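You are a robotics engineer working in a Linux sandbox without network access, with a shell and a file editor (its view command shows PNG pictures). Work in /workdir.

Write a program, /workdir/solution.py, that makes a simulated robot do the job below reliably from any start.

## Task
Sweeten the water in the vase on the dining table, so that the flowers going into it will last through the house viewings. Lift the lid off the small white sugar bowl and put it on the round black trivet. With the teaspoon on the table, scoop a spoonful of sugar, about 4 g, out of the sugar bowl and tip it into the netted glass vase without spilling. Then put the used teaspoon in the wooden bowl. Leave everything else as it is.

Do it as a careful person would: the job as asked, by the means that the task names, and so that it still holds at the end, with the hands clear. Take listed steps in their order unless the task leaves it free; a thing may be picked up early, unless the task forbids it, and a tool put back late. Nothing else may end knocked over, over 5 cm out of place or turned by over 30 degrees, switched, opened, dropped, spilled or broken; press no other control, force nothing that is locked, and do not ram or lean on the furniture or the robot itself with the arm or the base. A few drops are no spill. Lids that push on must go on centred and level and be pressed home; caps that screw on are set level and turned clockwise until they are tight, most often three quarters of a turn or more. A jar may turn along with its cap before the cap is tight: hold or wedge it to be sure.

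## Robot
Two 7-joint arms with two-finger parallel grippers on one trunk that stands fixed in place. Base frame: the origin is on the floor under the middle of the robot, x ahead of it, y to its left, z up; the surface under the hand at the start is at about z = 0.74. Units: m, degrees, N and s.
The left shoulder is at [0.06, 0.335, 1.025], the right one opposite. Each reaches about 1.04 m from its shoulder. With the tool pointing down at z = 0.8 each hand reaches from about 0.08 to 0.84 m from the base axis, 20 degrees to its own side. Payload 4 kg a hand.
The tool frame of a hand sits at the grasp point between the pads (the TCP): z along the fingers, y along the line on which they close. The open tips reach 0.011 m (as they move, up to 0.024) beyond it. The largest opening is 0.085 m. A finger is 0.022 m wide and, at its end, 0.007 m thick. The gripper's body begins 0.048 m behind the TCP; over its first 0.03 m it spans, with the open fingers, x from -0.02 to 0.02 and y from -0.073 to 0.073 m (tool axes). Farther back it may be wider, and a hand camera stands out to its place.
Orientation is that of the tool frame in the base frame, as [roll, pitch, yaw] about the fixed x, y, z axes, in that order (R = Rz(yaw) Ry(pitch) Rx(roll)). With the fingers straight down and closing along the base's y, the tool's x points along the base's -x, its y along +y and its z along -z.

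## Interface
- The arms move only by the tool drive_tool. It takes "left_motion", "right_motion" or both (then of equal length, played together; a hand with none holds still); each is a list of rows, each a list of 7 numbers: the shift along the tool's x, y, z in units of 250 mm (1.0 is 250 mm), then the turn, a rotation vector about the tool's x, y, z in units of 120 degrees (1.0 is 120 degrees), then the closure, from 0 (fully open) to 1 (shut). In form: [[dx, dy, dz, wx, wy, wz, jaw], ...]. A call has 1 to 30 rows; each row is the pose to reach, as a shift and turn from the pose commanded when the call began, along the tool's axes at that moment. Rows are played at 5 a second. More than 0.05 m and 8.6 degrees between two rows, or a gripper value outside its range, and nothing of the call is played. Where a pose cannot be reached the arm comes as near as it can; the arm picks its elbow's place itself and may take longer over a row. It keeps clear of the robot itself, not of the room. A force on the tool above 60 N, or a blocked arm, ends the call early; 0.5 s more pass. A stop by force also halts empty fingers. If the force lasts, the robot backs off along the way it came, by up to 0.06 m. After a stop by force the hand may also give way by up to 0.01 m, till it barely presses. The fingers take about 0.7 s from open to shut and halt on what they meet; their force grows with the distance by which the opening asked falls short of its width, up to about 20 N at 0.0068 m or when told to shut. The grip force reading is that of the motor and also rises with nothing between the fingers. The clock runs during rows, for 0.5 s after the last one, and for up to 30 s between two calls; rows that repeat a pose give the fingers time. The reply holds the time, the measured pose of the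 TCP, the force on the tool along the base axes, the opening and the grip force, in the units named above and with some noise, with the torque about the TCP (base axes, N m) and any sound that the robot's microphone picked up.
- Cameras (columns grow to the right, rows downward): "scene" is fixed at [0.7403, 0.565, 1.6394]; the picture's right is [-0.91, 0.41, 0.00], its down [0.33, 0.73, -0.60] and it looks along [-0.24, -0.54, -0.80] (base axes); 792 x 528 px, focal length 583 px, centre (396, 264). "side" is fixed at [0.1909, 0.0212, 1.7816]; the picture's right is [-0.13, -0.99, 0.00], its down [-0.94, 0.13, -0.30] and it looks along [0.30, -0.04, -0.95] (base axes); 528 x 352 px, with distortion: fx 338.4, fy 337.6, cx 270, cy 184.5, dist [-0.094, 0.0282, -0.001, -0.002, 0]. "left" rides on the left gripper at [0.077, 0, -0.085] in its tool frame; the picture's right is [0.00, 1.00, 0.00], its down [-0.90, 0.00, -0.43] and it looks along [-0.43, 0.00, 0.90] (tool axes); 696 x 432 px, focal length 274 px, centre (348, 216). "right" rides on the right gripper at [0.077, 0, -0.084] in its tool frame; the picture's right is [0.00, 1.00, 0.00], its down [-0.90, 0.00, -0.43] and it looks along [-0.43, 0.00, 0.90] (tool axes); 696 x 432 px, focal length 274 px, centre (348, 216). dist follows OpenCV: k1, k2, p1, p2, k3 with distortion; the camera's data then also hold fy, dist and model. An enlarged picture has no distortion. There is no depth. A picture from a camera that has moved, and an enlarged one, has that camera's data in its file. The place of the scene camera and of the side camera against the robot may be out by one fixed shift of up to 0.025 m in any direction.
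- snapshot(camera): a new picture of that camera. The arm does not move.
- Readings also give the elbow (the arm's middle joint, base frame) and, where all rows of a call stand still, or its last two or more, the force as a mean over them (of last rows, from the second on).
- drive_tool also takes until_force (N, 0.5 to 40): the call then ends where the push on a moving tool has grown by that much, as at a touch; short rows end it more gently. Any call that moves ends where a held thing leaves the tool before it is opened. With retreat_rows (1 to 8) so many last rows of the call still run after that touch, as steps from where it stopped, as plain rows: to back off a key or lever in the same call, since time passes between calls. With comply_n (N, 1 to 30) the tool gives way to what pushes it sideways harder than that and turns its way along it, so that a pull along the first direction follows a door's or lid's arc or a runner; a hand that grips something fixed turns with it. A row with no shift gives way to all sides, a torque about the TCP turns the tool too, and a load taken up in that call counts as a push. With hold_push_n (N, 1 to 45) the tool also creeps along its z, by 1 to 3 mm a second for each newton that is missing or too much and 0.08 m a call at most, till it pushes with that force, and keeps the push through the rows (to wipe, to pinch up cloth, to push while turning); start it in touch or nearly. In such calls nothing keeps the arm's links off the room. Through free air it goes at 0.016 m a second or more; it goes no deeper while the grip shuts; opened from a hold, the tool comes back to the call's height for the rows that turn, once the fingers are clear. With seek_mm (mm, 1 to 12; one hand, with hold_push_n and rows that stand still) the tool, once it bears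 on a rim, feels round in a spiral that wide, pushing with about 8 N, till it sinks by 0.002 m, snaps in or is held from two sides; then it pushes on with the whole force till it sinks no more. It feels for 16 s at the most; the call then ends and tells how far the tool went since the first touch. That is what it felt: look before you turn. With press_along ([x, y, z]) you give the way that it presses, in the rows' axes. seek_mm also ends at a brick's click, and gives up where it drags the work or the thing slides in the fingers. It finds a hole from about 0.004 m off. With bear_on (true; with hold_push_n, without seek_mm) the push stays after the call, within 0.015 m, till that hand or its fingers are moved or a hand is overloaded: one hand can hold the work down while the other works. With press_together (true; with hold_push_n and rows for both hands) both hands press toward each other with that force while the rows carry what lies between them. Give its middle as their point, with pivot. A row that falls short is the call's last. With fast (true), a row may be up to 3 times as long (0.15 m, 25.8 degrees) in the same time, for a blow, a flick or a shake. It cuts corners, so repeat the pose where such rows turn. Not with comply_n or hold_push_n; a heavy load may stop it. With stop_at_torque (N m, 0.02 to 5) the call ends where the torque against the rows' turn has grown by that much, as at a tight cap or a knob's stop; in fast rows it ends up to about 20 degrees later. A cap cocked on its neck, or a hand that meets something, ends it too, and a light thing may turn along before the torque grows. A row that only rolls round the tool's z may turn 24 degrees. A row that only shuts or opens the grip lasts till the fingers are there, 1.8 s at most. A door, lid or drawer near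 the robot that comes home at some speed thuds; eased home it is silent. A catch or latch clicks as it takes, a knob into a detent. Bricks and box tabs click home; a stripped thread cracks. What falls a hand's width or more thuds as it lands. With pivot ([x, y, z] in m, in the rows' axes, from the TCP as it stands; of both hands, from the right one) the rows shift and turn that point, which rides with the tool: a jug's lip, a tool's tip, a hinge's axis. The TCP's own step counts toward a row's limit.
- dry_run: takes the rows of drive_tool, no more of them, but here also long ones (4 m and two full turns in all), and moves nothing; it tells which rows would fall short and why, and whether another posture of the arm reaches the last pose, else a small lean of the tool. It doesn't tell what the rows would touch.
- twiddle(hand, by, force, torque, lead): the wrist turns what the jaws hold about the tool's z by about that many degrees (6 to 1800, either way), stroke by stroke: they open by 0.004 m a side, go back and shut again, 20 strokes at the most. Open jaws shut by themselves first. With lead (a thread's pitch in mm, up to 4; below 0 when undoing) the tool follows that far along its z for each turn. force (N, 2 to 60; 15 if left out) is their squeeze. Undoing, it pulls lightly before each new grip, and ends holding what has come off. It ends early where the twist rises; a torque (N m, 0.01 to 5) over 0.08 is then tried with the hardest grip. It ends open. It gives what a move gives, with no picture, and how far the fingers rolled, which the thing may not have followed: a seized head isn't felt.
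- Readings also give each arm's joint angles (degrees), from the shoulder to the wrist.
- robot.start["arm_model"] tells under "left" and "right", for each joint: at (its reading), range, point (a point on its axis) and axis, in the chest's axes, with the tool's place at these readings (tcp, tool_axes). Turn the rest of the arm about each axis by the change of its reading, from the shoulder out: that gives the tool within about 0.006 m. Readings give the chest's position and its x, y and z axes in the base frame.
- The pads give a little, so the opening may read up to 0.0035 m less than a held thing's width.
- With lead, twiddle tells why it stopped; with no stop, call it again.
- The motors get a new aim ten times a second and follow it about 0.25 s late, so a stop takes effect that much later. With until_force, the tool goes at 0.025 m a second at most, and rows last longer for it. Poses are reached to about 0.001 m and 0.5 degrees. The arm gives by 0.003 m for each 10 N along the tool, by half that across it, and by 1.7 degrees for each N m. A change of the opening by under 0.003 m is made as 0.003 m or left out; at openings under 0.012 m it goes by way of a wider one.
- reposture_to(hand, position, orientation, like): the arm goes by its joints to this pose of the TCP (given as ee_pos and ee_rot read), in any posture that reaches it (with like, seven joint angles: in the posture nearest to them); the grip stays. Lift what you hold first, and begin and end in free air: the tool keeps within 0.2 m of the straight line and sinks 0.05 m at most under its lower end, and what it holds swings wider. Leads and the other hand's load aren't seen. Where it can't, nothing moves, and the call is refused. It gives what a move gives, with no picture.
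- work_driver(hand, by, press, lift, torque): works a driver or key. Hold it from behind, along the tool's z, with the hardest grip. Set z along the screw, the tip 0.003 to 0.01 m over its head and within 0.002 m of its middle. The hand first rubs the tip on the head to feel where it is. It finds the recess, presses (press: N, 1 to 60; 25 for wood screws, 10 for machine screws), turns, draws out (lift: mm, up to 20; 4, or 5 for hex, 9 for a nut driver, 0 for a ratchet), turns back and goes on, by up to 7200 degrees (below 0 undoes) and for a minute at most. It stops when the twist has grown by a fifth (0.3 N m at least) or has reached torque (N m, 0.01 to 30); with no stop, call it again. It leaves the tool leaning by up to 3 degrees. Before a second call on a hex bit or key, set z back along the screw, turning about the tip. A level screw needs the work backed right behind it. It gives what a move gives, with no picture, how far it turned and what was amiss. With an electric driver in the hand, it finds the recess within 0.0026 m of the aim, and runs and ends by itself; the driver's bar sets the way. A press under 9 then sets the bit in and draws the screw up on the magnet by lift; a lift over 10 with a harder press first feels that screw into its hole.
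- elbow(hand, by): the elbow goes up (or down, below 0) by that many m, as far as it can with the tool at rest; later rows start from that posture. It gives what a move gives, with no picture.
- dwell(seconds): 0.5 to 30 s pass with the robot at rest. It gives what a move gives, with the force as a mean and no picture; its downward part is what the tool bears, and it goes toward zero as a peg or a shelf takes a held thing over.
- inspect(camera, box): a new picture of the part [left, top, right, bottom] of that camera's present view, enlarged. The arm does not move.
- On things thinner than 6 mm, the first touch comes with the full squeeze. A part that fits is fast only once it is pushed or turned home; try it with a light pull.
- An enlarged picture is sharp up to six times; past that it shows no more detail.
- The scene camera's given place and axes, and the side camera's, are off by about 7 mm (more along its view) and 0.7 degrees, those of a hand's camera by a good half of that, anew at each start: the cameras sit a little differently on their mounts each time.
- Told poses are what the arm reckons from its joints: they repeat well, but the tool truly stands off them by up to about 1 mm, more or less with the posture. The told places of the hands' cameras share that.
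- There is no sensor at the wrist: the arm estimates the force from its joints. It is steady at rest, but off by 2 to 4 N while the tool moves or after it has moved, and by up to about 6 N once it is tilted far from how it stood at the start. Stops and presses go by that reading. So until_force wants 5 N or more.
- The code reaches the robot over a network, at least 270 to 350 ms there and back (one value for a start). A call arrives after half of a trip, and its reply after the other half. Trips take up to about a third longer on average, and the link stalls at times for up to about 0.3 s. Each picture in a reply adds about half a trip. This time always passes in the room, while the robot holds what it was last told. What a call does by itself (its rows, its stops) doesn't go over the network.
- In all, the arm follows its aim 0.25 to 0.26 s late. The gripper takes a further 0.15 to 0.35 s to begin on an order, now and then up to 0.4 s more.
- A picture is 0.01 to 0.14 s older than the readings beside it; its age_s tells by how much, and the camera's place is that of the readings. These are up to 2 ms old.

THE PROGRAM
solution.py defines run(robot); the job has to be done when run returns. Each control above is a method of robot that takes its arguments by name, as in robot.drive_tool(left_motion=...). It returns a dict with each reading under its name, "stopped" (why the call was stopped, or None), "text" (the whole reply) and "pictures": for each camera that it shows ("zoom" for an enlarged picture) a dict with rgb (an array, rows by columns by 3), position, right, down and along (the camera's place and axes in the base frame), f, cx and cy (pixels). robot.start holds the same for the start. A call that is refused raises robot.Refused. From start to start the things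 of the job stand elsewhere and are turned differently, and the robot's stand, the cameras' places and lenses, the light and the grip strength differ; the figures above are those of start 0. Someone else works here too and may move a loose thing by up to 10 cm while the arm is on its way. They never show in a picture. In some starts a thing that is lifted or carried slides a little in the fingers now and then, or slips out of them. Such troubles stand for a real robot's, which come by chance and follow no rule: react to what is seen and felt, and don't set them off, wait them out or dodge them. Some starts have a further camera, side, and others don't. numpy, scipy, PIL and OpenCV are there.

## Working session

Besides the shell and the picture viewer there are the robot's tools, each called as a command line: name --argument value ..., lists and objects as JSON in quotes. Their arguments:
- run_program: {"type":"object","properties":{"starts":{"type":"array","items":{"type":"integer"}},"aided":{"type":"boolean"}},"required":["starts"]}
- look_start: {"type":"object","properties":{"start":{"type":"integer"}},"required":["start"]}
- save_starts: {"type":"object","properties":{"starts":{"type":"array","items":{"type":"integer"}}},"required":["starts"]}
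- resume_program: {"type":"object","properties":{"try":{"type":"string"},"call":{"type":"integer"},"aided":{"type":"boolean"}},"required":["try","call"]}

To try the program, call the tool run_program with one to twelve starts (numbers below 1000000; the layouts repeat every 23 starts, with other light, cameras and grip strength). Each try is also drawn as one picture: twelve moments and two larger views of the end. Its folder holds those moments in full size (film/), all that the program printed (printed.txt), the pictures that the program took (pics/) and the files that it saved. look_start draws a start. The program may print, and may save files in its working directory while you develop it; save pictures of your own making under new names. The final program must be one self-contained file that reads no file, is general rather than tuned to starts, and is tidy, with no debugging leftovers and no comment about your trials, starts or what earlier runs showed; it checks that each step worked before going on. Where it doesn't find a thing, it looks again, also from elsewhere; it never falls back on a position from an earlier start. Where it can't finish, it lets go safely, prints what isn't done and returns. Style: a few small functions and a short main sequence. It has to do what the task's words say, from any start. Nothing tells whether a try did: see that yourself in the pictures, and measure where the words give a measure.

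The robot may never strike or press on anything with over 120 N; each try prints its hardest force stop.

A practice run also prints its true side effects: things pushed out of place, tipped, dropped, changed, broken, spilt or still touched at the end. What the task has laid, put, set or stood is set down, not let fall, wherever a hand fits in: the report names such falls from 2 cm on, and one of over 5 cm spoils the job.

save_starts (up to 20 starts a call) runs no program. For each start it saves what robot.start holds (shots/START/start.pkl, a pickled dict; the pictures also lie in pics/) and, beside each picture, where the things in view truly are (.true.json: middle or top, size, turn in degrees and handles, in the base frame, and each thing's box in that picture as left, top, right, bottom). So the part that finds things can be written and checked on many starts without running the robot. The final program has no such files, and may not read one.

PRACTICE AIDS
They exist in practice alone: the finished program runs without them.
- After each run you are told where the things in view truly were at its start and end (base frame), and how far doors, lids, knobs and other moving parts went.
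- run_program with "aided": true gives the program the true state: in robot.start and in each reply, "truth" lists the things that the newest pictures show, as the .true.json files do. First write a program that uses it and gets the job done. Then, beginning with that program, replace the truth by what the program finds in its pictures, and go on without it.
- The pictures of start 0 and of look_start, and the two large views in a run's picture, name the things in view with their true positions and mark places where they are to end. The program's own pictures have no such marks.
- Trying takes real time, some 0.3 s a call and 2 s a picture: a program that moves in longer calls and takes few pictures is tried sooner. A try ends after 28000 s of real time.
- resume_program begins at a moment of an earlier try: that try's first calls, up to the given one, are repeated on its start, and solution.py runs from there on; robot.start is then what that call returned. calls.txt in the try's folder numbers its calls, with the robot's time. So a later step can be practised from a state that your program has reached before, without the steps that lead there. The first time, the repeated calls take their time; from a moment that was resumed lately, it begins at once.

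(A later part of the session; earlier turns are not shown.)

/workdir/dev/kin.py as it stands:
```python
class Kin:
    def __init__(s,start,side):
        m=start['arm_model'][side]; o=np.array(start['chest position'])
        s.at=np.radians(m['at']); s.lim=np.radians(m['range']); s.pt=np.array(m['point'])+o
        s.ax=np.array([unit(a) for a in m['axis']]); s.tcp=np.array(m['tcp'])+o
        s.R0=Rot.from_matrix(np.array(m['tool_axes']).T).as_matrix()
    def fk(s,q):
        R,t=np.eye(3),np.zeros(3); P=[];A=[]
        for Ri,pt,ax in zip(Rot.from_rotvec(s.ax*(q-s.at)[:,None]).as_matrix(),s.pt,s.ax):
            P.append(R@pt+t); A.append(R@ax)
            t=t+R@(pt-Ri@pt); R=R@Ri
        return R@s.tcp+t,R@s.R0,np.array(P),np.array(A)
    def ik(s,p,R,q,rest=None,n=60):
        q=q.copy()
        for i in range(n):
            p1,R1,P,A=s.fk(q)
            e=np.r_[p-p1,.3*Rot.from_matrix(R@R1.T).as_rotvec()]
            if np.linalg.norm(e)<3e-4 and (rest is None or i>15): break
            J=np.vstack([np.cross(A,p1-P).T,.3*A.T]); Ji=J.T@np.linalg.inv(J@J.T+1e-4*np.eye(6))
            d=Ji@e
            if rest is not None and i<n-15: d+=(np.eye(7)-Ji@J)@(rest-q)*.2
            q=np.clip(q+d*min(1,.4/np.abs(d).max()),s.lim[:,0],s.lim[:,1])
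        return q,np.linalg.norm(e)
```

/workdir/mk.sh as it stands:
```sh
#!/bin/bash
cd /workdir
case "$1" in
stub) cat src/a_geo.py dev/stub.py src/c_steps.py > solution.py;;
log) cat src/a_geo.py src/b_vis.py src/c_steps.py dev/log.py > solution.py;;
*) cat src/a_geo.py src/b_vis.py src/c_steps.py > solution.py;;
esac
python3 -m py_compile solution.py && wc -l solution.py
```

```bash
cd /workdir && diff dev/src_v5/c_steps.py src/c_steps.py; diff dev/src_v5/a_geo.py src/a_geo.py; diff dev/src_v5/b_vis.py src/b_vis.py
```

```text
15,18d14
< def as_it_lies(place, heading):
<     return from_above(place, bearing(place[:3, 0]))
< 
< 
116,118c112,114
< def room_to_turn(things):
<     """The spoon's place, moved out of the way of the other things."""
<     place = things["spoon"].copy()
---
> def clear_place(things, spoon):
>     """The spoon's place, drawn in from the table's edge toward the sugar bowl, yet out of the way of all things."""
>     place = spoon.copy()
121c117
<         place[:2, 3] += away * max(0, (radius + .1) / norm(away) - 1)
---
>         place[:2, 3] += away * (np.clip(norm(away), radius + .1, .28 if name == "sugar bowl" else 9) / norm(away) - 1)
124a121,132
> def pinch_handle(arm, spoon):
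>     """Lay the spoon level by pressing the handle's flat end onto the table, then shut on the handle's edges."""
>     press = spoon @ frame((-.026, 0, .0016))
>     arm.carry(raised(press, .04), jaw=1)
>     arm.carry(raised(press, .007), step=.015)
>     arm.carry(raised(press, -.004), step=.0015, until_force=5)
>     arm.carry(raised(press, .008))
>     arm.carry(raised(spoon, .012), jaw=.72)
>     arm.carry(spoon, step=.005)
>     close_on(arm, "spoon", .006, .011)
> 
> 
129,131c137,140
<             yaws = [(bearing(pose[:3, 0]) + flip - ahead + 180) % 360 - 180 + ahead for pose in (spoon, goal)]
<             path = [frame(spoon[:3, 3], yaws[0]), *(frame(goal[:3, 3], yaw) for yaw in np.linspace(*yaws, 4))]
<             yield [raised(path[0], .054), *(raised(pose, .004) for pose in path)]
---
>             hand = UPRIGHT_GRIP @ frame(yaw=flip) @ inv(UPRIGHT_GRIP)
>             yaws = [(bearing(pose[:3, 0]) + flip - ahead + 180) % 360 - 180 + ahead - flip for pose in (spoon, goal)]
>             across = [raised(pose, .012) for pose in (spoon, *(frame(goal[:3, 3], yaw) for yaw in np.linspace(*yaws, 4)))]
>             yield [raised(spoon, .054), spoon, *across, goal] @ hand
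134,138c143,146
<     _, *path = approach(arm, things, ("spoon", turning), jaw=.3)
<     arm.carry(raised(path[0], .012), jaw=.7, step=.015)
<     arm.carry(raised(path[0], -.004), until_force=10)
<     close_on(arm, "spoon", .003, .011)
<     arm.carry(*path, raised(path[-1], -.004), step=.02)
---
>     _, down, *onward = approach(arm, things, ("spoon", turning), jaw=.3) @ UPRIGHT_GRIP
>     arm.grip = inv(things["spoon"]) @ down
>     pinch_handle(arm, things["spoon"])
>     arm.move(*onward, step=.02)
146c154,157
<     arm, option = best_arm(arms, things, HANDLE_GRIP, ("spoon", as_it_lies), *later)
---
>     def lifting(spoon, _):
>         yield [raised(spoon, .045), spoon, raised(spoon, .03), raised(clear_place(things, spoon), .03)]
> 
>     arm, option = best_arm(arms, things, HANDLE_GRIP, ("spoon", lifting), *later)
148c159
<         moved = {**things, "spoon": room_to_turn(things)}
---
>         moved = {**things, "spoon": clear_place(things, things["spoon"])}
153c164
<     _, spoon = approach(arm, things, ("spoon", as_it_lies), *later, jaw=.3)
---
>     _, spoon, *onward = approach(arm, things, ("spoon", lifting), *later, jaw=.3)
155,164c166,167
<     # Pressing the handle's flat end onto the table lays the spoon level.
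<     press = spoon @ frame((-.026, 0, .0016))
<     arm.carry(raised(press, .04), jaw=1)
<     arm.carry(raised(press, .007), step=.015)
<     arm.carry(raised(press, -.004), step=.0015, until_force=5)
<     arm.carry(raised(press, .008))
<     arm.carry(raised(spoon, .012), jaw=.72)
<     arm.carry(spoon, step=.005)
<     close_on(arm, "spoon", .006, .011)
<     arm.carry(raised(spoon, .03), step=.01)
---
>     pinch_handle(arm, spoon)
>     arm.carry(*onward, step=.01)
166c169
<         arm.carry(*arm.travel(things, ("spoon", overturning)), step=.015)
---
>         arm.carry(*arm.travel({**things, "spoon": clear_place(things, spoon)}, ("spoon", overturning)), step=.015)
90d89
< UPRIGHT_GRIP = tool((0, 0, .026), 0, 0)
91a91
> UPRIGHT_GRIP = tool((-.025, 0, .0006), 0, 0) @ frame((0, 0, -.0238))
```

```bash
cd /workdir && cat src/a_geo.py
```

```text
"""Put the sugar bowl's lid on the trivet, tip a spoonful of sugar into the vase, and lay the teaspoon in
the wooden bowl. Units are metres and degrees, poses are 4x4 matrices, and `things` maps names to places."""
from collections import namedtuple
from itertools import permutations

import cv2
import numpy as np
from numpy.linalg import inv, norm, solve
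from scipy.ndimage import map_coordinates
from scipy.optimize import differential_evolution, least_squares
from scipy.spatial.transform import Rotation

TABLE, FREE_AIR = .74, 1.1
# Radius and height of the round things. A thing's place is the middle of its foot.
SIZE = {"lid": (.039, .036), "sugar bowl": (.045, .065), "trivet": (.09, .018),
        "vase": (.066, .198), "wooden bowl": (.087, .113)}


class Trouble(Exception):
    """A step went otherwise than planned."""


# ---------------------------------------------------------------- Poses

def frame(at=(0, 0, 0), yaw=0, pitch=0, roll=0):
    pose = np.eye(4)
    pose[:3, :3] = Rotation.from_euler("ZYX", [yaw, pitch, roll], degrees=True).as_matrix()
    pose[:3, 3] = at
    return pose


def tool(at, heading, lean):
    """The hand leaning from straight down toward a heading, its camera ahead and on top."""
    return frame(at, heading, -lean, 180)


def raised(pose, by):
    return frame((0, 0, by)) @ pose


def at_least(pose, height):
    return raised(pose, max(0, height - pose[2, 3]))


def placed(pose, points):
    return points @ pose[:3, :3].T + pose[:3, 3]


def bearing(vector):
    return np.degrees(np.arctan2(vector[1], vector[0]))


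def apart(one, other):
    return norm(one[:2, 3] - other[:2, 3])


def to_pose(six):
    """A shift and rotation vector, or rows of them, as poses."""
    pose = np.zeros(six.shape[:-1] + (4, 4))
    pose[..., :3, :3] = Rotation.from_rotvec(six[..., 3:], degrees=True).as_matrix()
    pose[..., :3, 3], pose[..., 3, 3] = six[..., :3], 1
    return pose


def offset(start, end):
    """Shift and rotation vector from one pose to another, in the first one's axes."""
    change = inv(start) @ end
    return np.hstack([change[..., :3, 3], Rotation.from_matrix(change[..., :3, :3]).as_rotvec(degrees=True)])


def steps(start, end, step, turn):
    """How many steps of this length and angle lie between two poses."""
    leg = offset(start, end)
    return max(norm(leg[..., :3], axis=-1).max() / step, norm(leg[..., 3:], axis=-1).max() / turn)


def between(poses, step=.04, turn=8):
    """Straight legs through the poses, cut into short steps."""
    path = []
    for start, end in zip(poses, poses[1:]):
        leg, count = offset(start, end), int(steps(start, end, step, turn)) + 1
        path += [start @ to_pose(leg * (k + 1) / count) for k in range(count)]


# The spoon's frame lies under its middle on the table, x toward its tip.
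TIP, HOLLOW = frame((.07, 0, .009)), frame((.047, 0, .009))
# The tool's pose in the frames of the lid and of the spoon. The shut pads' lower corner bears the handle.
KNOB_GRIP = tool((0, 0, .032), 0, 30) @ frame((0, 0, -.017))
HANDLE_GRIP = tool((-.029, 0, .0006), 0, 60) @ frame((.011, 0, -.0238))
UPRIGHT_GRIP = tool((-.025, 0, .0006), 0, 0) @ frame((0, 0, -.0238))


# ---------------------------------------------------------------- The arms

SHOULDER = {"left": np.array([.06, .335, 1.025]), "right": np.array([.06, -.335, 1.025])}
UPPER_ARM, FOREARM, WRIST_TO_TCP = .4208, .3143, .3095
# Each joint's distance from the one before, the axis that it turns about (1 is y, 2 is z), and its usable range.
LENGTHS, AXES = (0, 0, 0, UPPER_ARM, 0, FOREARM, WRIST_TO_TCP), (2, 1, 2, 1, 2, 1, 2)
LOWEST, HIGHEST = np.array([(-175, -100, -175, 5, -175, -117, -175), (175, 100, 175, 145, 175, 117, 175)])
JOINT_SIGNS = {"left": np.array([-1, 1, 1, 1, 1, 1, 1]), "right": np.array([1, 1, -1, 1, -1, 1, -1])}
# Balls that cover the hand and its camera: x, y, z in the tool frame, radius.
HAND = [(0, 0, .01, .015), (0, 0, -.03, .035), (0, 0, -.08, .055), (0, 0, -.15, .045),
        (0, 0, -.23, .05), (0, 0, -.31, .055), (.08, 0, -.1, .04)]
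# The robot's own pole and arm bases as upright cylinders: x, y, top, radius.
TRUNK = [(0, 0, 2, .1), (.06, .335, 1.1, .1), (.06, -.335, 1.1, .1)]
# A way to do a stage: the gripped thing's path, the hand's route there, and the joint angles before and after.
# An ease of 1 keeps amply clear of joint limits and obstacles, EASY needs no bettering, and 0 leaves no margin.
Option, EASY = namedtuple("Option", "ease path route joints end"), .7


def gaps(poses, grip, cylinders):
    """The gaps beside and above upright cylinders, of the hand and its load: (cylinder, ball, step, route)."""
    balls = np.array([*HAND, (*(inv(grip) @ HOLLOW)[:3, 3], .025)])
    x, y, z, _ = np.moveaxis(poses @ np.c_[balls[:, :3], np.ones(len(balls))].T, (2, 3), (0, 1))
    pairs = [(np.hypot(x - cx, y - cy) - radius, z - top) for cx, cy, top, radius in cylinders]
    return np.swapaxes(pairs, 0, 1) - balls[:, 3, None, None]


def postures(side, pose):
    """The two sets of joint angles that reach a pose with the elbow up, the less twisted wrist first."""
    wrist = pose[:3, 3] - WRIST_TO_TCP * pose[:3, 2] - SHOULDER[side]
    cosine = (wrist @ wrist - UPPER_ARM ** 2 - FOREARM ** 2) / (2 * UPPER_ARM * FOREARM)
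    elbow = np.arccos(np.clip(cosine, -1, 1))
    tilt = np.arccos(wrist[2] / norm(wrist)) - np.angle(UPPER_ARM + FOREARM * np.exp(1j * elbow))
    hand = inv(frame(yaw=bearing(wrist), pitch=np.degrees(tilt + elbow))) @ pose @ frame(yaw=180)
    angles = Rotation.from_matrix(hand[:3, :3]).as_euler("ZYZ", degrees=True)
    mirrored = (angles * (1, -1, 1) + (360, 180, 360)) % 360 - 180
    return [np.r_[bearing(wrist), np.degrees(tilt), 0, np.degrees(elbow), rest]
            for rest in sorted((angles, mirrored), key=lambda a: abs(a[0]) + abs(a[2]) / 2)]


def rehearse(side, joints, goals):
    """The joint angles with which the arm would follow each of many routes, turning its joints as little as it can."""
    for goal in goals @ frame(yaw=180):
        links = [frame(SHOULDER[side])]
        for length, axis, angles in zip(LENGTHS, AXES, joints.T):
            links.append(links[-1] @ to_pose(np.outer(angles, np.eye(6)[3 + axis]) + length * np.eye(6)[2]))
        seen = inv(links[-1]) @ links[1:]
        axes = seen[range(7), :, :3, AXES]
        effect = np.dstack([np.cross(seen[..., :3, 3], axes), .3 * axes]).swapaxes(0, 1)
        error = offset(links[-1], goal) * np.repeat([np.degrees(1), .3], 3)
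        joints = joints + (effect @ solve(effect.swapaxes(1, 2) @ effect + 1e-4 * np.eye(6), error[..., None]))[..., 0]
        yield joints


def joint_room(side, joints, goals):
    """For each route, how far the joints keep from their limits, less what a slight tilt of the tool
    would change, and their angles at the end."""
    one, other = (np.array([*rehearse(side, joints, goals @ frame(pitch=tilt, roll=tilt))]) for tilt in (1.5, -1.5))
    middle = (one + other) / 2
    return (np.minimum(middle - LOWEST, HIGHEST - middle) - abs(one - other)).min((0, 2)), middle[-1]


def ways(side, start, joints, goal, may_swing):
    """Routes to a pose with the joint angles that they start from: straight legs with the hand
    turned aside half way, or down from the end of a swing."""
    halfway = start @ to_pose(offset(start, goal) / 2)
    for twist in (0, 60, -60, 180):
        middle = frame(yaw=twist) @ halfway
        middle[:3, 3] = halfway[:3, 3]
        yield joints, [start, start, middle, goal]
    if may_swing:
        above = at_least(goal, FREE_AIR)
        for angles in postures(side, above):
            yield angles, [above] * 4


class Arm:
    def __init__(self, robot, side):
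        self.robot, self.side, self.jaw = robot, side, 0
        self.held = None  # name of what the fingers hold
        self.grip = np.eye(4)  # the tool's pose in the frame of what it holds, or is about to
        self.origin = None  # the tool's pose where it took hold
        self.correction = np.eye(4)  # how the hand's camera sits off its told mount
        self.read(robot.start)
        self.aim = self.ahead(frame((.6, self.pose[1, 3], 0)))  # bearing of this arm's part of the table

    def read(self, reply):
        self.pose = frame(reply[self.side + "_ee_pos"], *reply[self.side + "_ee_rot"][::-1])
        self.joints = reply[self.side + "_joint angles"] * JOINT_SIGNS[self.side]
        self.opening = reply[self.side + "_opening"]

    def ahead(self, place):
        return bearing(place[:3, 3] - SHOULDER[self.side])

    def move(self, *poses, step=.04, turn=8, jaw=None, exact=True, **touch):
        """Go through the poses. With until_force the move ends at a touch; any other stop is trouble."""
        self.jaw = self.jaw if jaw is None else jaw
        path = between([self.pose, *poses], step, turn)
        for part in np.split(path, range(30, len(path), 30)):
            rows = [[*row, self.jaw] for row in (offset(self.pose, part) / np.repeat([.25, 120], 3)).tolist()]
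            reply = self.robot.drive_tool(**{self.side + "_motion": rows}, **touch)
            self.read(reply)
            if self.held and (self.opening < .0015 or "left the tool" in (reply["stopped"] or "")):
                name, self.held = self.held, None
                raise Trouble(f"the {name} slipped out")
            if reply["stopped"] and touch:
                return
            if reply["stopped"] or exact and steps(self.pose, part[-1], .012, 4) > 1:
                raise Trouble(reply["stopped"] or "the arm fell short of its aim")

    def carry(self, *poses, **how):
        """Move the gripped thing through these poses."""
        self.move(*poses @ self.grip, **how)

    def swing(self, pose, joints=None):
        """Rise toward free air and go to a pose there by the joints."""
        if self.pose[2, 3] < FREE_AIR - .01:
            self.move(at_least(self.pose, FREE_AIR), exact=False)
        like = JOINT_SIGNS[self.side] * (postures(self.side, pose)[0] if joints is None else joints)
        turn = Rotation.from_matrix(pose[:3, :3]).as_euler("xyz", degrees=True)
        self.read(self.robot.reposture_to(hand=self.side, position=pose[:3, 3].tolist(),
                                          orientation=turn.tolist(), like=like.tolist()))

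    def park(self):
        self.swing(tool((.38, 1.2 * SHOULDER[self.side][1], 1.25), 0, 30))

    def options(self, things, name, plan, after):
        """The paths that plan(place, heading) offers at a thing, by each way there from here or after an option."""
        place = things[name]
        start = (after.path[-1] @ self.grip, after.end) if after else (self.pose, self.joints)
        paths, joints, routes = zip(*[
            (path, joints, [*route, *path @ self.grip])
            for aside in sorted(range(-100, 101, 10), key=abs) for path in plan(place, self.ahead(place) + aside)
            for joints, route in ways(self.side, *start, path[0] @ self.grip, not (after or self.held))])
        routes = np.swapaxes(routes, 0, 1)
        posts = [(*things[other][:2, 3], things[other][2, 3] + height, radius)
                 for other, (radius, height) in SIZE.items() if other != self.held]
        # The way across is raised till it clears whatever it passes over.
        across = between(routes[1:4])
        beside, above = gaps(across, self.grip, posts)
        height = np.where(beside < .04, across[..., 2, 3] - above + .03, 0).max((0, 1, 2), initial=TABLE + .12)
        routes[1:4, :, 2, 3] = np.maximum(routes[1:4, :, 2, 3], height)
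        room, ends = joint_room(self.side, np.array(joints), between(routes, .03, 5))
        others = [(x, y, top, radius) for x, y, top, radius in posts if norm(place[:2, 3] - (x, y)) > radius]
        clear = [gaps(between(part), self.grip, cylinders).max(0).min((0, 1, 2))
                 for part, cylinders in ((routes, TRUNK), (routes[3:], others))]
        ease = 1 - norm(np.maximum(1 - np.array([room / 30, np.min(clear, 0) / .03]), 0), axis=0)
        return [*map(Option, ease, paths, routes[:5].swapaxes(0, 1), joints, ends)]

    def easiest(self, things, stage, *later, after=None):
        """The option for a stage, a thing's name and a plan, that is easiest together with the later stages."""
        tried = []
        for option in sorted(self.options(things, *stage, after), key=lambda option: -option.ease.round(1)):
            if len(tried) == 4 or any(other.ease > min(option.ease - .1, EASY) for other in tried):
                break
            if all(abs(option.end - other.end).max() > 30 for other in tried):
                onward = self.easiest(things, *later, after=option).ease if later else 1
                tried.append(option._replace(ease=min(option.ease, onward)))
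        return max(tried, key=lambda option: option.ease)

    def travel(self, things, *stages, **how):
        """Go to the start of the easiest path for the first stage, and return that path."""
        option = self.easiest(things, *stages)
        if option.ease < -1:
            raise Trouble("out of reach: " + ", ".join(name for name, _ in stages))
        if option.joints is not self.joints:
            self.swing(option.route[0], option.joints)
        self.move(*option.route[1:], **how)
        return option.path
```

```bash
cd /workdir && cat src/b_vis.py; cat dev/inject_turn.py; cat dev/log.py
```

```text
# ---------------------------------------------------------------- Seeing

def blur(image, sigma):
    return cv2.GaussianBlur(image, (0, 0), sigma)


def sample(layer, pixels):
    return map_coordinates(layer, [pixels[..., 1], pixels[..., 0]], order=1)


def edges(image, sigma):
    """Three complex layers: the direction of any edge, as twice its normal's angle, and the ways in
    which the picture gets bluer and whiter. Their size tends to 1 where the edge is clear."""
    smooth = blur(image, sigma)
    slope = (cv2.Sobel(smooth, -1, 1, 0) + 1j * cv2.Sobel(smooth, -1, 0, 1)) * sigma
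    direction = (slope ** 2).sum(-1) / ((abs(slope) ** 2).sum(-1) + .06)
    white, blue = slope[..., 2], slope[..., 2] - .85 * slope[..., 1]
    return np.array([direction, blue / np.hypot(abs(blue), .06), white / np.hypot(abs(white), .5)])


def outline(*lines):
    """Lines as short strokes, (stroke, end, 6). A line runs anticlockwise from above; its points
    are x, y, z and the weights of the three kinds of edge."""
    return np.concatenate([np.stack([line[:-1], line[1:]], 1) for line in lines])


def rings(*sizes):
    angle = np.linspace(0, 2 * np.pi, 61)
    circle = np.c_[np.cos(angle), np.sin(angle)]
    return outline(*[np.c_[radius * circle, np.tile(rest, (61, 1))] for radius, *rest in sizes])


def spoon_outline(*weights):
    """Both sides of the spoon from the handle's end to the tip, from its half width and height in mm."""
    shape = np.array([
        (-69.3, 0, 2), (-68.5, 2.7, 2), (-65, 4.1, 2.2), (-55, 4.2, 2.5), (-44, 4.2, 3.2), (-32, 3.8, 5),
        (-19, 3.3, 7.5), (-6, 2.5, 10.3), (7, 1.9, 12.9), (21, 2.1, 13.8), (24.8, 4.1, 12.4), (27.8, 7.9, 11.1),
        (34, 12.5, 10.1), (42.3, 14.5, 9.4), (52.8, 13.7, 9.4), (61, 10.7, 9.6), (66.8, 7.1, 10.1),
        (69.8, 3.5, 10.4), (69.3, 0, 10.4)]) / 1000
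    points = [np.interp(np.linspace(0, len(shape) - 1, 55), range(len(shape)), values) for values in shape.T]
    side = np.c_[np.transpose(points), np.tile(weights, (55, 1))]
    return outline(side[::-1], side * (1, -1, 1, 1, 1, 1))


# Unlike the open sugar bowl, the lid stays white inside its rim.
OUTLINE = {"lid": rings((.04, .008, 2, 0, 2), (.0335, .006, -1, 0, 2)),
           "sugar bowl": rings((.0405, .063, 1, 1, 0), (.0335, .064, 1, -.5, 0)),
           "trivet": rings((.09, .016, 1, 0, 0), (.081, .018, 1, 0, 0)),
           "vase": rings((.0405, .195, 1, 0, 0), (.0345, .197, 1, 0, 0)),
           "wooden bowl": rings((.087, .112, 1, 0, 0), (.082, .113, 1, 0, 0)),
           "spoon": spoon_outline(.5, 1.5, 0), "held spoon": spoon_outline(1, .7, 0)}
OUTLINE["upturned spoon"] = OUTLINE["spoon"].copy()
OUTLINE["upturned spoon"][..., 2] = .0155 - OUTLINE["spoon"][..., 2] - .07 * OUTLINE["spoon"][..., 0]
# The fit that a thing has to reach among all that is on the table, and near its known place.
FIT_IN_SURVEY = {"lid": 1.2, "trivet": .45, "vase": .55, "wooden bowl": .48, "spoon": 1.1}
FIT_NEARBY = {"lid": 1.1, "sugar bowl": .55, "trivet": .22, "vase": .38, "wooden bowl": .3, "spoon": .6}


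class View:
    """One picture with its camera's pose."""

    def __init__(self, picture, correction):
        self.image = picture["rgb"].astype(np.float32) / 255
        self.focal, self.centre = picture["f"], np.array([picture["cx"], picture["cy"]]) - .5
        self.told = np.eye(4)
        self.told[:3] = np.transpose([picture[key] for key in ("right", "down", "along", "position")])
        self.pose = self.told @ correction

    def pixels(self, points):
        local = (points - self.pose[:3, 3]) @ self.pose[:3, :3]
        return self.centre + self.focal * local[..., :2] / np.maximum(local[..., 2:], 1e-3)

    def on_table(self, pixels):
        rays = np.c_[(pixels - self.centre) / self.focal, np.ones(len(pixels))] @ self.pose[:3, :3].T
        return self.pose[:3, 3] + rays * (TABLE + .0015 - self.pose[2, 3]) / rays[:, 2:]

    def patch(self, points):
        return cv2.remap(blur(self.image, .7), self.pixels(points).astype(np.float32), None, cv2.INTER_LINEAR)

    def shows(self, pixels):
        """Which pixels lie in the picture and clear of the open fingers."""
        across, down = np.moveaxis((pixels - self.centre) / self.focal, -1, 0)
        clear = (down < .1 + np.maximum(abs(across) - .6, 0) * .55) | (abs(across) < .3) & (down < .62)
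        return clear & (pixels > 3).all(-1) & (pixels < np.array(self.image.shape[1::-1]) - 4).all(-1)


def calibrate(views):
    """How the camera sits off its told mount: the correction that makes the views agree on the table top."""
    grid = np.mgrid[0:696:4, 0:432:4].reshape(2, -1).T.astype(float)
    pairs = [(one, other, grid[one.shows(grid) & other.shows(other.pixels(one.on_table(grid)))])
             for one, other in permutations(views, 2)]

    def mismatch(error):
        for view in views:
            view.pose = view.told @ to_pose(error * scale)
        return np.concatenate([sample(detail[one], pixels) - sample(detail[other], other.pixels(one.on_table(pixels)))
                               for one, other, pixels in pairs] + [error * .02])

    error, scale, detail = np.zeros(6), np.repeat([.001, .1], 3), {}
    for sigma in (5, 2.5, 1.2):
        for view in views:
            red = view.image[..., 0].astype(float)
            band = blur(red, sigma) - blur(red, 3 * sigma)
            detail[view] = band / np.sqrt(blur(band ** 2, 4 * sigma) + 4e-5)
        error = least_squares(mismatch, error, loss="cauchy", f_scale=.5, max_nfev=15).x
    mismatch(error)
    return to_pose(error * scale)


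def search(views, name, near, reach, cell=.002):
    """The best fit of a thing's outline to the views, and its place: within reach (x, y) of a pose, at its height."""
    strokes = OUTLINE[name]
    x, y = np.meshgrid(*[np.arange(-far - 50 * cell, far + 50 * cell, cell) for far in reach])
    plane = np.dstack([x, y, np.full_like(x, strokes[..., 2].mean())]) + near[:3, 3]
    shown = np.array([view.shows(view.pixels(plane)) for view in views])
    fields = sum(edges(view.patch(plane), 1) * mask for view, mask in zip(views, shown))
    fields = (fields / np.maximum(shown.sum(0), 1) ** .75).astype(np.complex64)

    def fit(part, yaw):
        flat = (part[..., 0] + 1j * part[..., 1]) * np.exp(1j * np.radians(yaw)) / cell
        inward = 1j * np.exp(1j * np.angle(flat[:, 1] - flat[:, 0]))
        weights = (part[:, 0, 3:] / np.c_[inward ** 2, inward, inward]).astype(np.complex64)
        corners, total = flat.mean(1) + 50.5 + 50.5j, 0
        for stroke, kind in np.argwhere(weights):
            row, column = int(corners[stroke].imag), int(corners[stroke].real)
            total += fields[kind, row:row - 100, column:column - 100] * weights[stroke, kind]
        return total.real / len(part)

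    # Each quarter of the spoon has to fit, so that no mere edge or bar passes for it.
    yaws, parts = (range(0, 360, 6), np.split(strokes, 4)) if name == "spoon" else ([0], [strokes])
    found = []
    for yaw in yaws:
        weakest = np.min([fit(part, yaw) for part in parts], 0)
        middle = plane[50:, 50:][np.unravel_index(weakest.argmax(), weakest.shape)]
        found.append((weakest.max(), frame((*middle[:2], near[2, 3]), yaw)))
    return max(found, key=lambda one: one[0])


def match(view, fields, strokes, poses):
    """How well an outline lies on a view's edges, for each of some poses."""
    ends = view.pixels(np.einsum("pij,sej->psei", poses[:, :3, :3], strokes[..., :3]) + poses[:, None, None, :3, 3])
    inward = -1j * np.exp(1j * np.angle((ends[:, :, 1] - ends[:, :, 0]) @ (1, 1j)))
    return sum(weights * sample(field, ends.mean(2)) / inward ** power
               for field, weights, power in zip(fields, strokes[:, 0, 3:].T, (2, 1, 1)) if weights.any()).real.mean(1)


def refine(views, name, pose, slack, pivot=np.eye(4)):
    """Shift and turn a pose at a pivot on it, by the slack (mm and degrees) at most, till the outline fits best."""
    def moved(shares):
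        return pose @ pivot @ inv(to_pose(shares.T * slack * np.repeat([.001, 1], 3))) @ inv(pivot)

    def misfit(shares):
        fits = [match(view, field, OUTLINE[name], moved(shares)) for view, field in zip(views, fields)]
        return .02 * (shares ** 2).sum(0) - np.mean(fits, 0)

    tries = np.random.default_rng(0).uniform(-1, 1, (150, 6))
    for sigma in (3, 1.2):
        fields = [edges(view.image, sigma * max(1, view.focal / 600)) for view in views]
        best = differential_evolution(
            misfit, [(-1, 1)] * 6, strategy="rand1bin", maxiter=30, tol=0, mutation=.5, recombination=.9,
            seed=0, polish=False, init=tries, updating="deferred", vectorized=True)
        tries = best.population
    return -best.fun, moved(best.x)


def look(arm):
    return View(arm.robot.snapshot(camera=arm.side)["pictures"][arm.side], arm.correction)


def look_around(arm, aside):
    """Three views from high over the arm's part of the table."""
    base = frame(SHOULDER[arm.side], np.clip(arm.aim + aside, -35, 35))
    views = []
    for x, y, z, heading, lean in (.48, -.13, .11, 75, 27), (.61, 0, .16, 0, 48), (.48, .13, .11, -75, 27):
        pose = base @ tool((x, y, z), heading, lean)
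        if not views:
            arm.swing(pose)
        arm.move(pose, jaw=0)
        views.append(look(arm))
    arm.park()
    return views


def note(things, name, place):
    things[name] = place
    if name == "lid" and place[2, 3] > TABLE + .05:
        things["sugar bowl"] = frame((*place[:2, 3], TABLE))


def survey(arms, things):
    """Find all things from above, and look from elsewhere for those that don't show."""
    missing = list(FIT_IN_SURVEY)
    # The lid starts on the sugar bowl. Later it may also lie on the trivet or the table.
    heights = {"lid": (.058, .018, 0) if "lid" in things else (.058,)}
    for aside in (0, 20, -20):
        views = []
        for arm in arms:
            views += look_around(arm, aside)
            if not things and not aside:
                arm.correction = calibrate(views[-3:])
        for name in missing.copy():
            found = [search(views, name, frame((.7, 0, TABLE + up)), (.6, 1)) for up in heights.get(name, (0,))]
            fit, place = max(found, key=lambda one: one[0])
            if fit > FIT_IN_SURVEY[name]:
                note(things, name, place)
                missing.remove(name)
        if not missing:
            return
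    raise Trouble("nowhere to be seen: " + ", ".join(missing))


def locate(arm, name, things):
    """True up a thing's place from where the hand is."""
    view = look(arm)
    fit, place = search([view], name, things[name], (.13, .13))
    if fit < FIT_NEARBY[name]:
        raise Trouble(f"the {name} is not in sight")
    note(things, name, refine([view], name, place, (4, 4, 0, 0, 0, 5 if name == "spoon" else 0))[1])


def lies_upturned(arm, spoon):
    view = look(arm)
    upright, upturned = (refine([view], name, spoon, (14, 4, 0, 0, 0, 5))[0] for name in ("spoon", "upturned spoon"))
    return upturned > upright + .14


def examine_spoon(arm):
    """See how the spoon has slid in the fingers, and return the share of its bowl that looks grainy."""
    view, spoon = look(arm), arm.pose @ inv(HANDLE_GRIP)
    middle = view.pixels(placed(spoon, np.array([.03, 0, .003])))
    box = np.r_[middle - (96, 60), middle + (96, 60)].astype(int).tolist()
    close = View(arm.robot.inspect(camera=arm.side, box=box)["pictures"]["zoom"], arm.correction)
    pinch = frame((-.025, 0, .005), 0, -11)
    fit, spoon = refine([view, close], "held spoon", spoon, (24, 2, 1, 2, 25, .7), pinch)
    if fit < .4:
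        raise Trouble("the spoon sits askew in the fingers")
    arm.grip = inv(spoon) @ arm.pose
    x, y = np.mgrid[-1:1:140j, -1:1:100j]
    grey = close.patch(placed(spoon @ HOLLOW, np.dstack([.022 * x, .014 * y, 0 * x]))).mean(2)
    slope = np.tensordot((1, 1j), np.gradient(blur(grey, .7)), 1)
    streaks = np.hypot(blur((slope ** 2).real, 5), blur((slope ** 2).imag, 5))
    grain = np.sqrt(abs(blur(abs(slope) ** 2, 5) - streaks) / 2) / blur(grey, 5)
    return (grain[x ** 2 + y ** 2 < .8] > .035).mean()

def move_lid(arms, things):
    if "x" in things: return
    things["x"] = 1; c = things["sugar bowl"][:3, 3]; robot = arms[0].robot
    Arm.park = lambda self: self.move(raised(self.pose, .03))
    for k in range(9):
        goal = frame((c[0] - .02 + .05 * (k % 2), c[1] - .22 - .04 * (k % 2), TABLE), bearing(things["spoon"][:3, 0]) + (110 if k % 2 else -110))
        before = things["spoon"]
        try: turn_spoon(arms[:1] if c[1] > .3 else arms[1:], things, goal)
        except Trouble as t:
            a = arms[0] if c[1] > .3 else arms[1]; op = a.opening; at = a.pose @ inv(a.grip)
            release(a, .3); a.move(raised(a.pose, .12)); name = "spoon"; look(a); S = _true("spoon")
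            print("Trouble", k, t, "open", op, "hand", np.round(at[:2, 3], 3).tolist(), round(bearing(at[:3, 0])), "spoon", np.round(S[:2, 3], 3).tolist(), round(bearing(S[:3, 0])), "tilt", TRUTH["teaspoon"]["tilt"], "goal", round(bearing(goal[:3, 0])))
            things["spoon"] = S
def sweeten(*a): pass
def put_away(*a): pass


# ---- dev logging
import pickle, sys
import builtins
def print(*a):
    with open('log.txt', 'a') as f: builtins.print(*a, file=f)
    if str(a[0]).startswith(('Trouble', 'Not')): builtins.print(round(CLOCK[0]), *a)
np.set_printoptions(precision=1, suppress=True, linewidth=170)
NAMES = {"lid": "sugar bowl lid", "sugar bowl": "sugar bowl", "trivet": "trivet", "vase": "netted glass vase", "wooden bowl": "wooden bowl", "spoon": "teaspoon"}
LIM, WORST = {}, [(999,), (9,)]
TRUTH, COUNT, ARMS, CLOCK = {}, [0], {}, [0]
def _true(name):
    t = TRUTH.get(NAMES[name])
    if t: return frame([*t["centre"][:2], TABLE], t["yaw"]) if name == "spoon" else frame([*t["centre"][:2], t["foot_top_z"][0]])
class _Spy:
    def __init__(self, robot): self._r = robot
    def __getattr__(self, k):
        f = getattr(self._r, k)
        if k in ("start", "Refused"): return f
        def call(**kw):
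            r = f(**kw); CLOCK[0] = r.get("time", CLOCK[0])
            for t in r.get("truth", []): TRUTH[t["name"]] = t
            for sd in ("left", "right"):
                if sd + "_elbow" in r:
                    j = np.array(r[sd + "_joint angles"]); m = np.min([j - LIM[sd][:, 0], LIM[sd][:, 1] - j], 0); ez = r[sd + "_elbow"][2]
                    if m.min() < WORST[0][0] and CLOCK[0] > 60 and sys._getframe(2).f_code.co_name not in ('swing', 'park', 'look_around'): WORST[0] = (round(m.min()), sd, int(m.argmin()) + 1, round(CLOCK[0]))
                    if ez < WORST[1][0]: WORST[1] = (ez, sd, round(CLOCK[0]))
            if k in ("drive_tool", "reposture_to"):
                sd = kw.get("hand") or ("left" if "left_motion" in kw else "right"); P = frame(r[sd + "_ee_pos"], *r[sd + "_ee_rot"][::-1]); fr = sys._getframe(1); ch = []
                while fr and fr.f_code.co_name != "run": ch.append(fr.f_code.co_name); fr = fr.f_back
                with open("joints.txt", "a") as fj: builtins.print(f"{CLOCK[0]:4.0f}", sd[0], np.round(np.array(r[sd + "_joint angles"]) * JOINT_SIGNS[sd]).astype(int), np.round(postures(sd, P)[0]).astype(int), "<".join(c for c in ch if c not in ("g", "move", "succeeds", "carry")), file=fj)
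            if r.get("stopped") and "until_force" not in kw: print("   stopped:", r["stopped"])
            if k in ("snapshot", "inspect"):
                fr = sys._getframe(1)
                while fr.f_code.co_name == "look": fr = fr.f_back
                tag = {"look_around": "survey", "examine_spoon": "grip" if k == "inspect" else "held", "put_away": "laid"}.get(fr.f_code.co_name) or fr.f_locals.get("name", fr.f_code.co_name).replace(" ", "")
                a = ARMS[kw["camera"]]; p = dict(list(r["pictures"].values())[0]); p["rgb"] = cv2.imencode(".png", p["rgb"])[1]
                pickle.dump(dict(tag=tag, side=a.side, pic=p, pose=a.pose, grip=a.grip, held=a.held, opening=a.opening, truth=dict(TRUTH), corr=a.correction), open(f"v{COUNT[0]:03d}_{tag}.pkl", "wb")); COUNT[0] += 1
            return r
        return call
def _wrap(name, after):
    f = globals()[name]
    def g(*a, **k):
        r = f(*a, **k); after(r, *a); return r
    globals()[name] = g
_S = {}
_wrap("search", lambda r, v, n, near, reach: (_S.update(fit=r[0]), reach[0] > .5 and print(f"  seek {n} z{near[2,3]:.3f} {r[0]:.2f}", np.round(r[1][:2, 3], 3).tolist(), round(bearing(r[1][:3, 0])), "err", _true(n) is not None and round(apart(r[1], _true(n)) * 1000)), reach[0] < .5 and r[0] < FIT_NEARBY[n] and print("  unseen", n, round(r[0], 2))))
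_wrap("refine", lambda r, v, n, p, sl, *a: (_S.update(ref=r[0]), sys._getframe(3).f_code.co_name == "put_away" and print(f"  laid fit {r[0]:.2f}", offset(p, r[1]) * np.repeat([1000, 1], 3))))
_wrap("calibrate", lambda r, v: print("  calib", offset(np.eye(4), r) * np.repeat([1000, 10], 3)))
def _loc(r, arm, n, things):
    e = offset(_true(n), things[n]) * np.repeat([1000, 1], 3) if _true(n) is not None else np.zeros(6)
    print(f"{CLOCK[0]:4.0f} {arm.side} {n} {_S['fit']:.2f}/{_S['ref']:.2f}", np.round(things[n][:2, 3], 3).tolist(), "hd", round(bearing(arm.pose[:3, 0])), "ease", round(_S.get('ease', 9), 2), "err", e[[0, 1, 5]])
_wrap("locate", _loc)
def _exam(r, arm):
    G = frame((-.025, 0, .005), 0, -11); S = arm.pose @ inv(arm.grip); o = offset(S @ G, arm.pose @ inv(HANDLE_GRIP) @ G) * np.repeat([1000, 1], 3); t = TRUTH.get("teaspoon"); e = ""
    if t: e = (S[:3, :3].T @ (placed(S, np.array([0, 0, .007])) - t["centre"]) * 1000, round(np.degrees(np.arccos(S[2, 2])) - t["tilt"], 1))
    print(f"{CLOCK[0]:4.0f}   held {_S['ref']:.2f} slid {o[0]:.1f} dip {-o[4]:.1f} fill {r:.2f} open {arm.opening*1000:.1f}", *e)
_wrap("examine_spoon", _exam)
_wrap("refine", lambda r, v, n, *a: sys._getframe(2).f_code.co_name == "<genexpr>" and print(f"  side? {n} {r[0]:.2f}", TRUTH.get("teaspoon", {}).get("tilt")))
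_wrap("turn_spoon", lambda r, a, t, h: print("  turned to", np.round(h[:2, 3], 3).tolist(), round(bearing(h[:3, 0]))))
_easiest = Arm.easiest
def _e2(self, *a, **k):
    r = _easiest(self, *a, **k); _S["ease"] = r[0]; return r
Arm.easiest = _e2
_init = Arm.__init__
def _init2(self, robot, side): _init(self, robot, side); ARMS[side] = self
Arm.__init__ = _init2
_run = run
def run(robot):
    for sd in ("left", "right"): LIM[sd] = np.array([(-175,175),(-126,126),(-175,175),(2,145),(-175,175),(-117,117),(-175,175)])
    _run(_Spy(robot)); print("end", CLOCK[0], WORST)
```

```bash
cd /workdir && ./mk.sh && awk 'length > 120 {print FILENAME": "FNR": "length}' src/*.py; (timeout 560 python3 dev/sim.py > /tmp/sim_a.txt 2>&1 &) ; timeout 560 python3 dev/sim.py -j .04 > /tmp/sim_b.txt 2>&1; sleep 5; tail -30 /tmp/sim_a.txt; echo; tail -8 /tmp/sim_b.txt
```

```text
771 solution.py
src/c_steps.py: 139: 122
n 23 troubled 0 margin pct [12.  19.4 24. ] elbow [1.12 1.14 1.16] ease [0.32 0.56 0.71] parks 5.65

6/0 {'err': 30, 'cpu': 9.3, 'ease': (-0.74, 'sugar bowl'), 'm': (0, 4, 'scoop<sweeten'), 'e': (0.96, 'scoop<sweeten')} [] 0 
11/0 {'cpu': 7.6, 'ease': (0.74, 'sugar bowl'), 'm': (5, 7, 'pour<sweeten'), 'e': (1.17, 'pinch_handle<take_spoon<sweeten'), 'err': 0} [] 0 
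14/0 {'cpu': 5.9, 'ease': (0.61, 'wooden bowl'), 'm': (19, 4, 'put_away'), 'e': (0.98, 'pour<sweeten'), 'err': 0} [] 0 
21/0 {'err': 0, 'cpu': 7.4, 'ease': (0.41, 'spoon'), 'm': (0, 4, 'pinch_handle<turn_spoon<take_spoon'), 'e': (1.08, 'pinch_handle<turn_spoon<take_spoon')} [] 0 
n 23 troubled 0 margin pct [ 0.   7.2 21. ] elbow [0.96 1.08 1.16] ease [-0.74  0.38  0.64] parks 5.61
```

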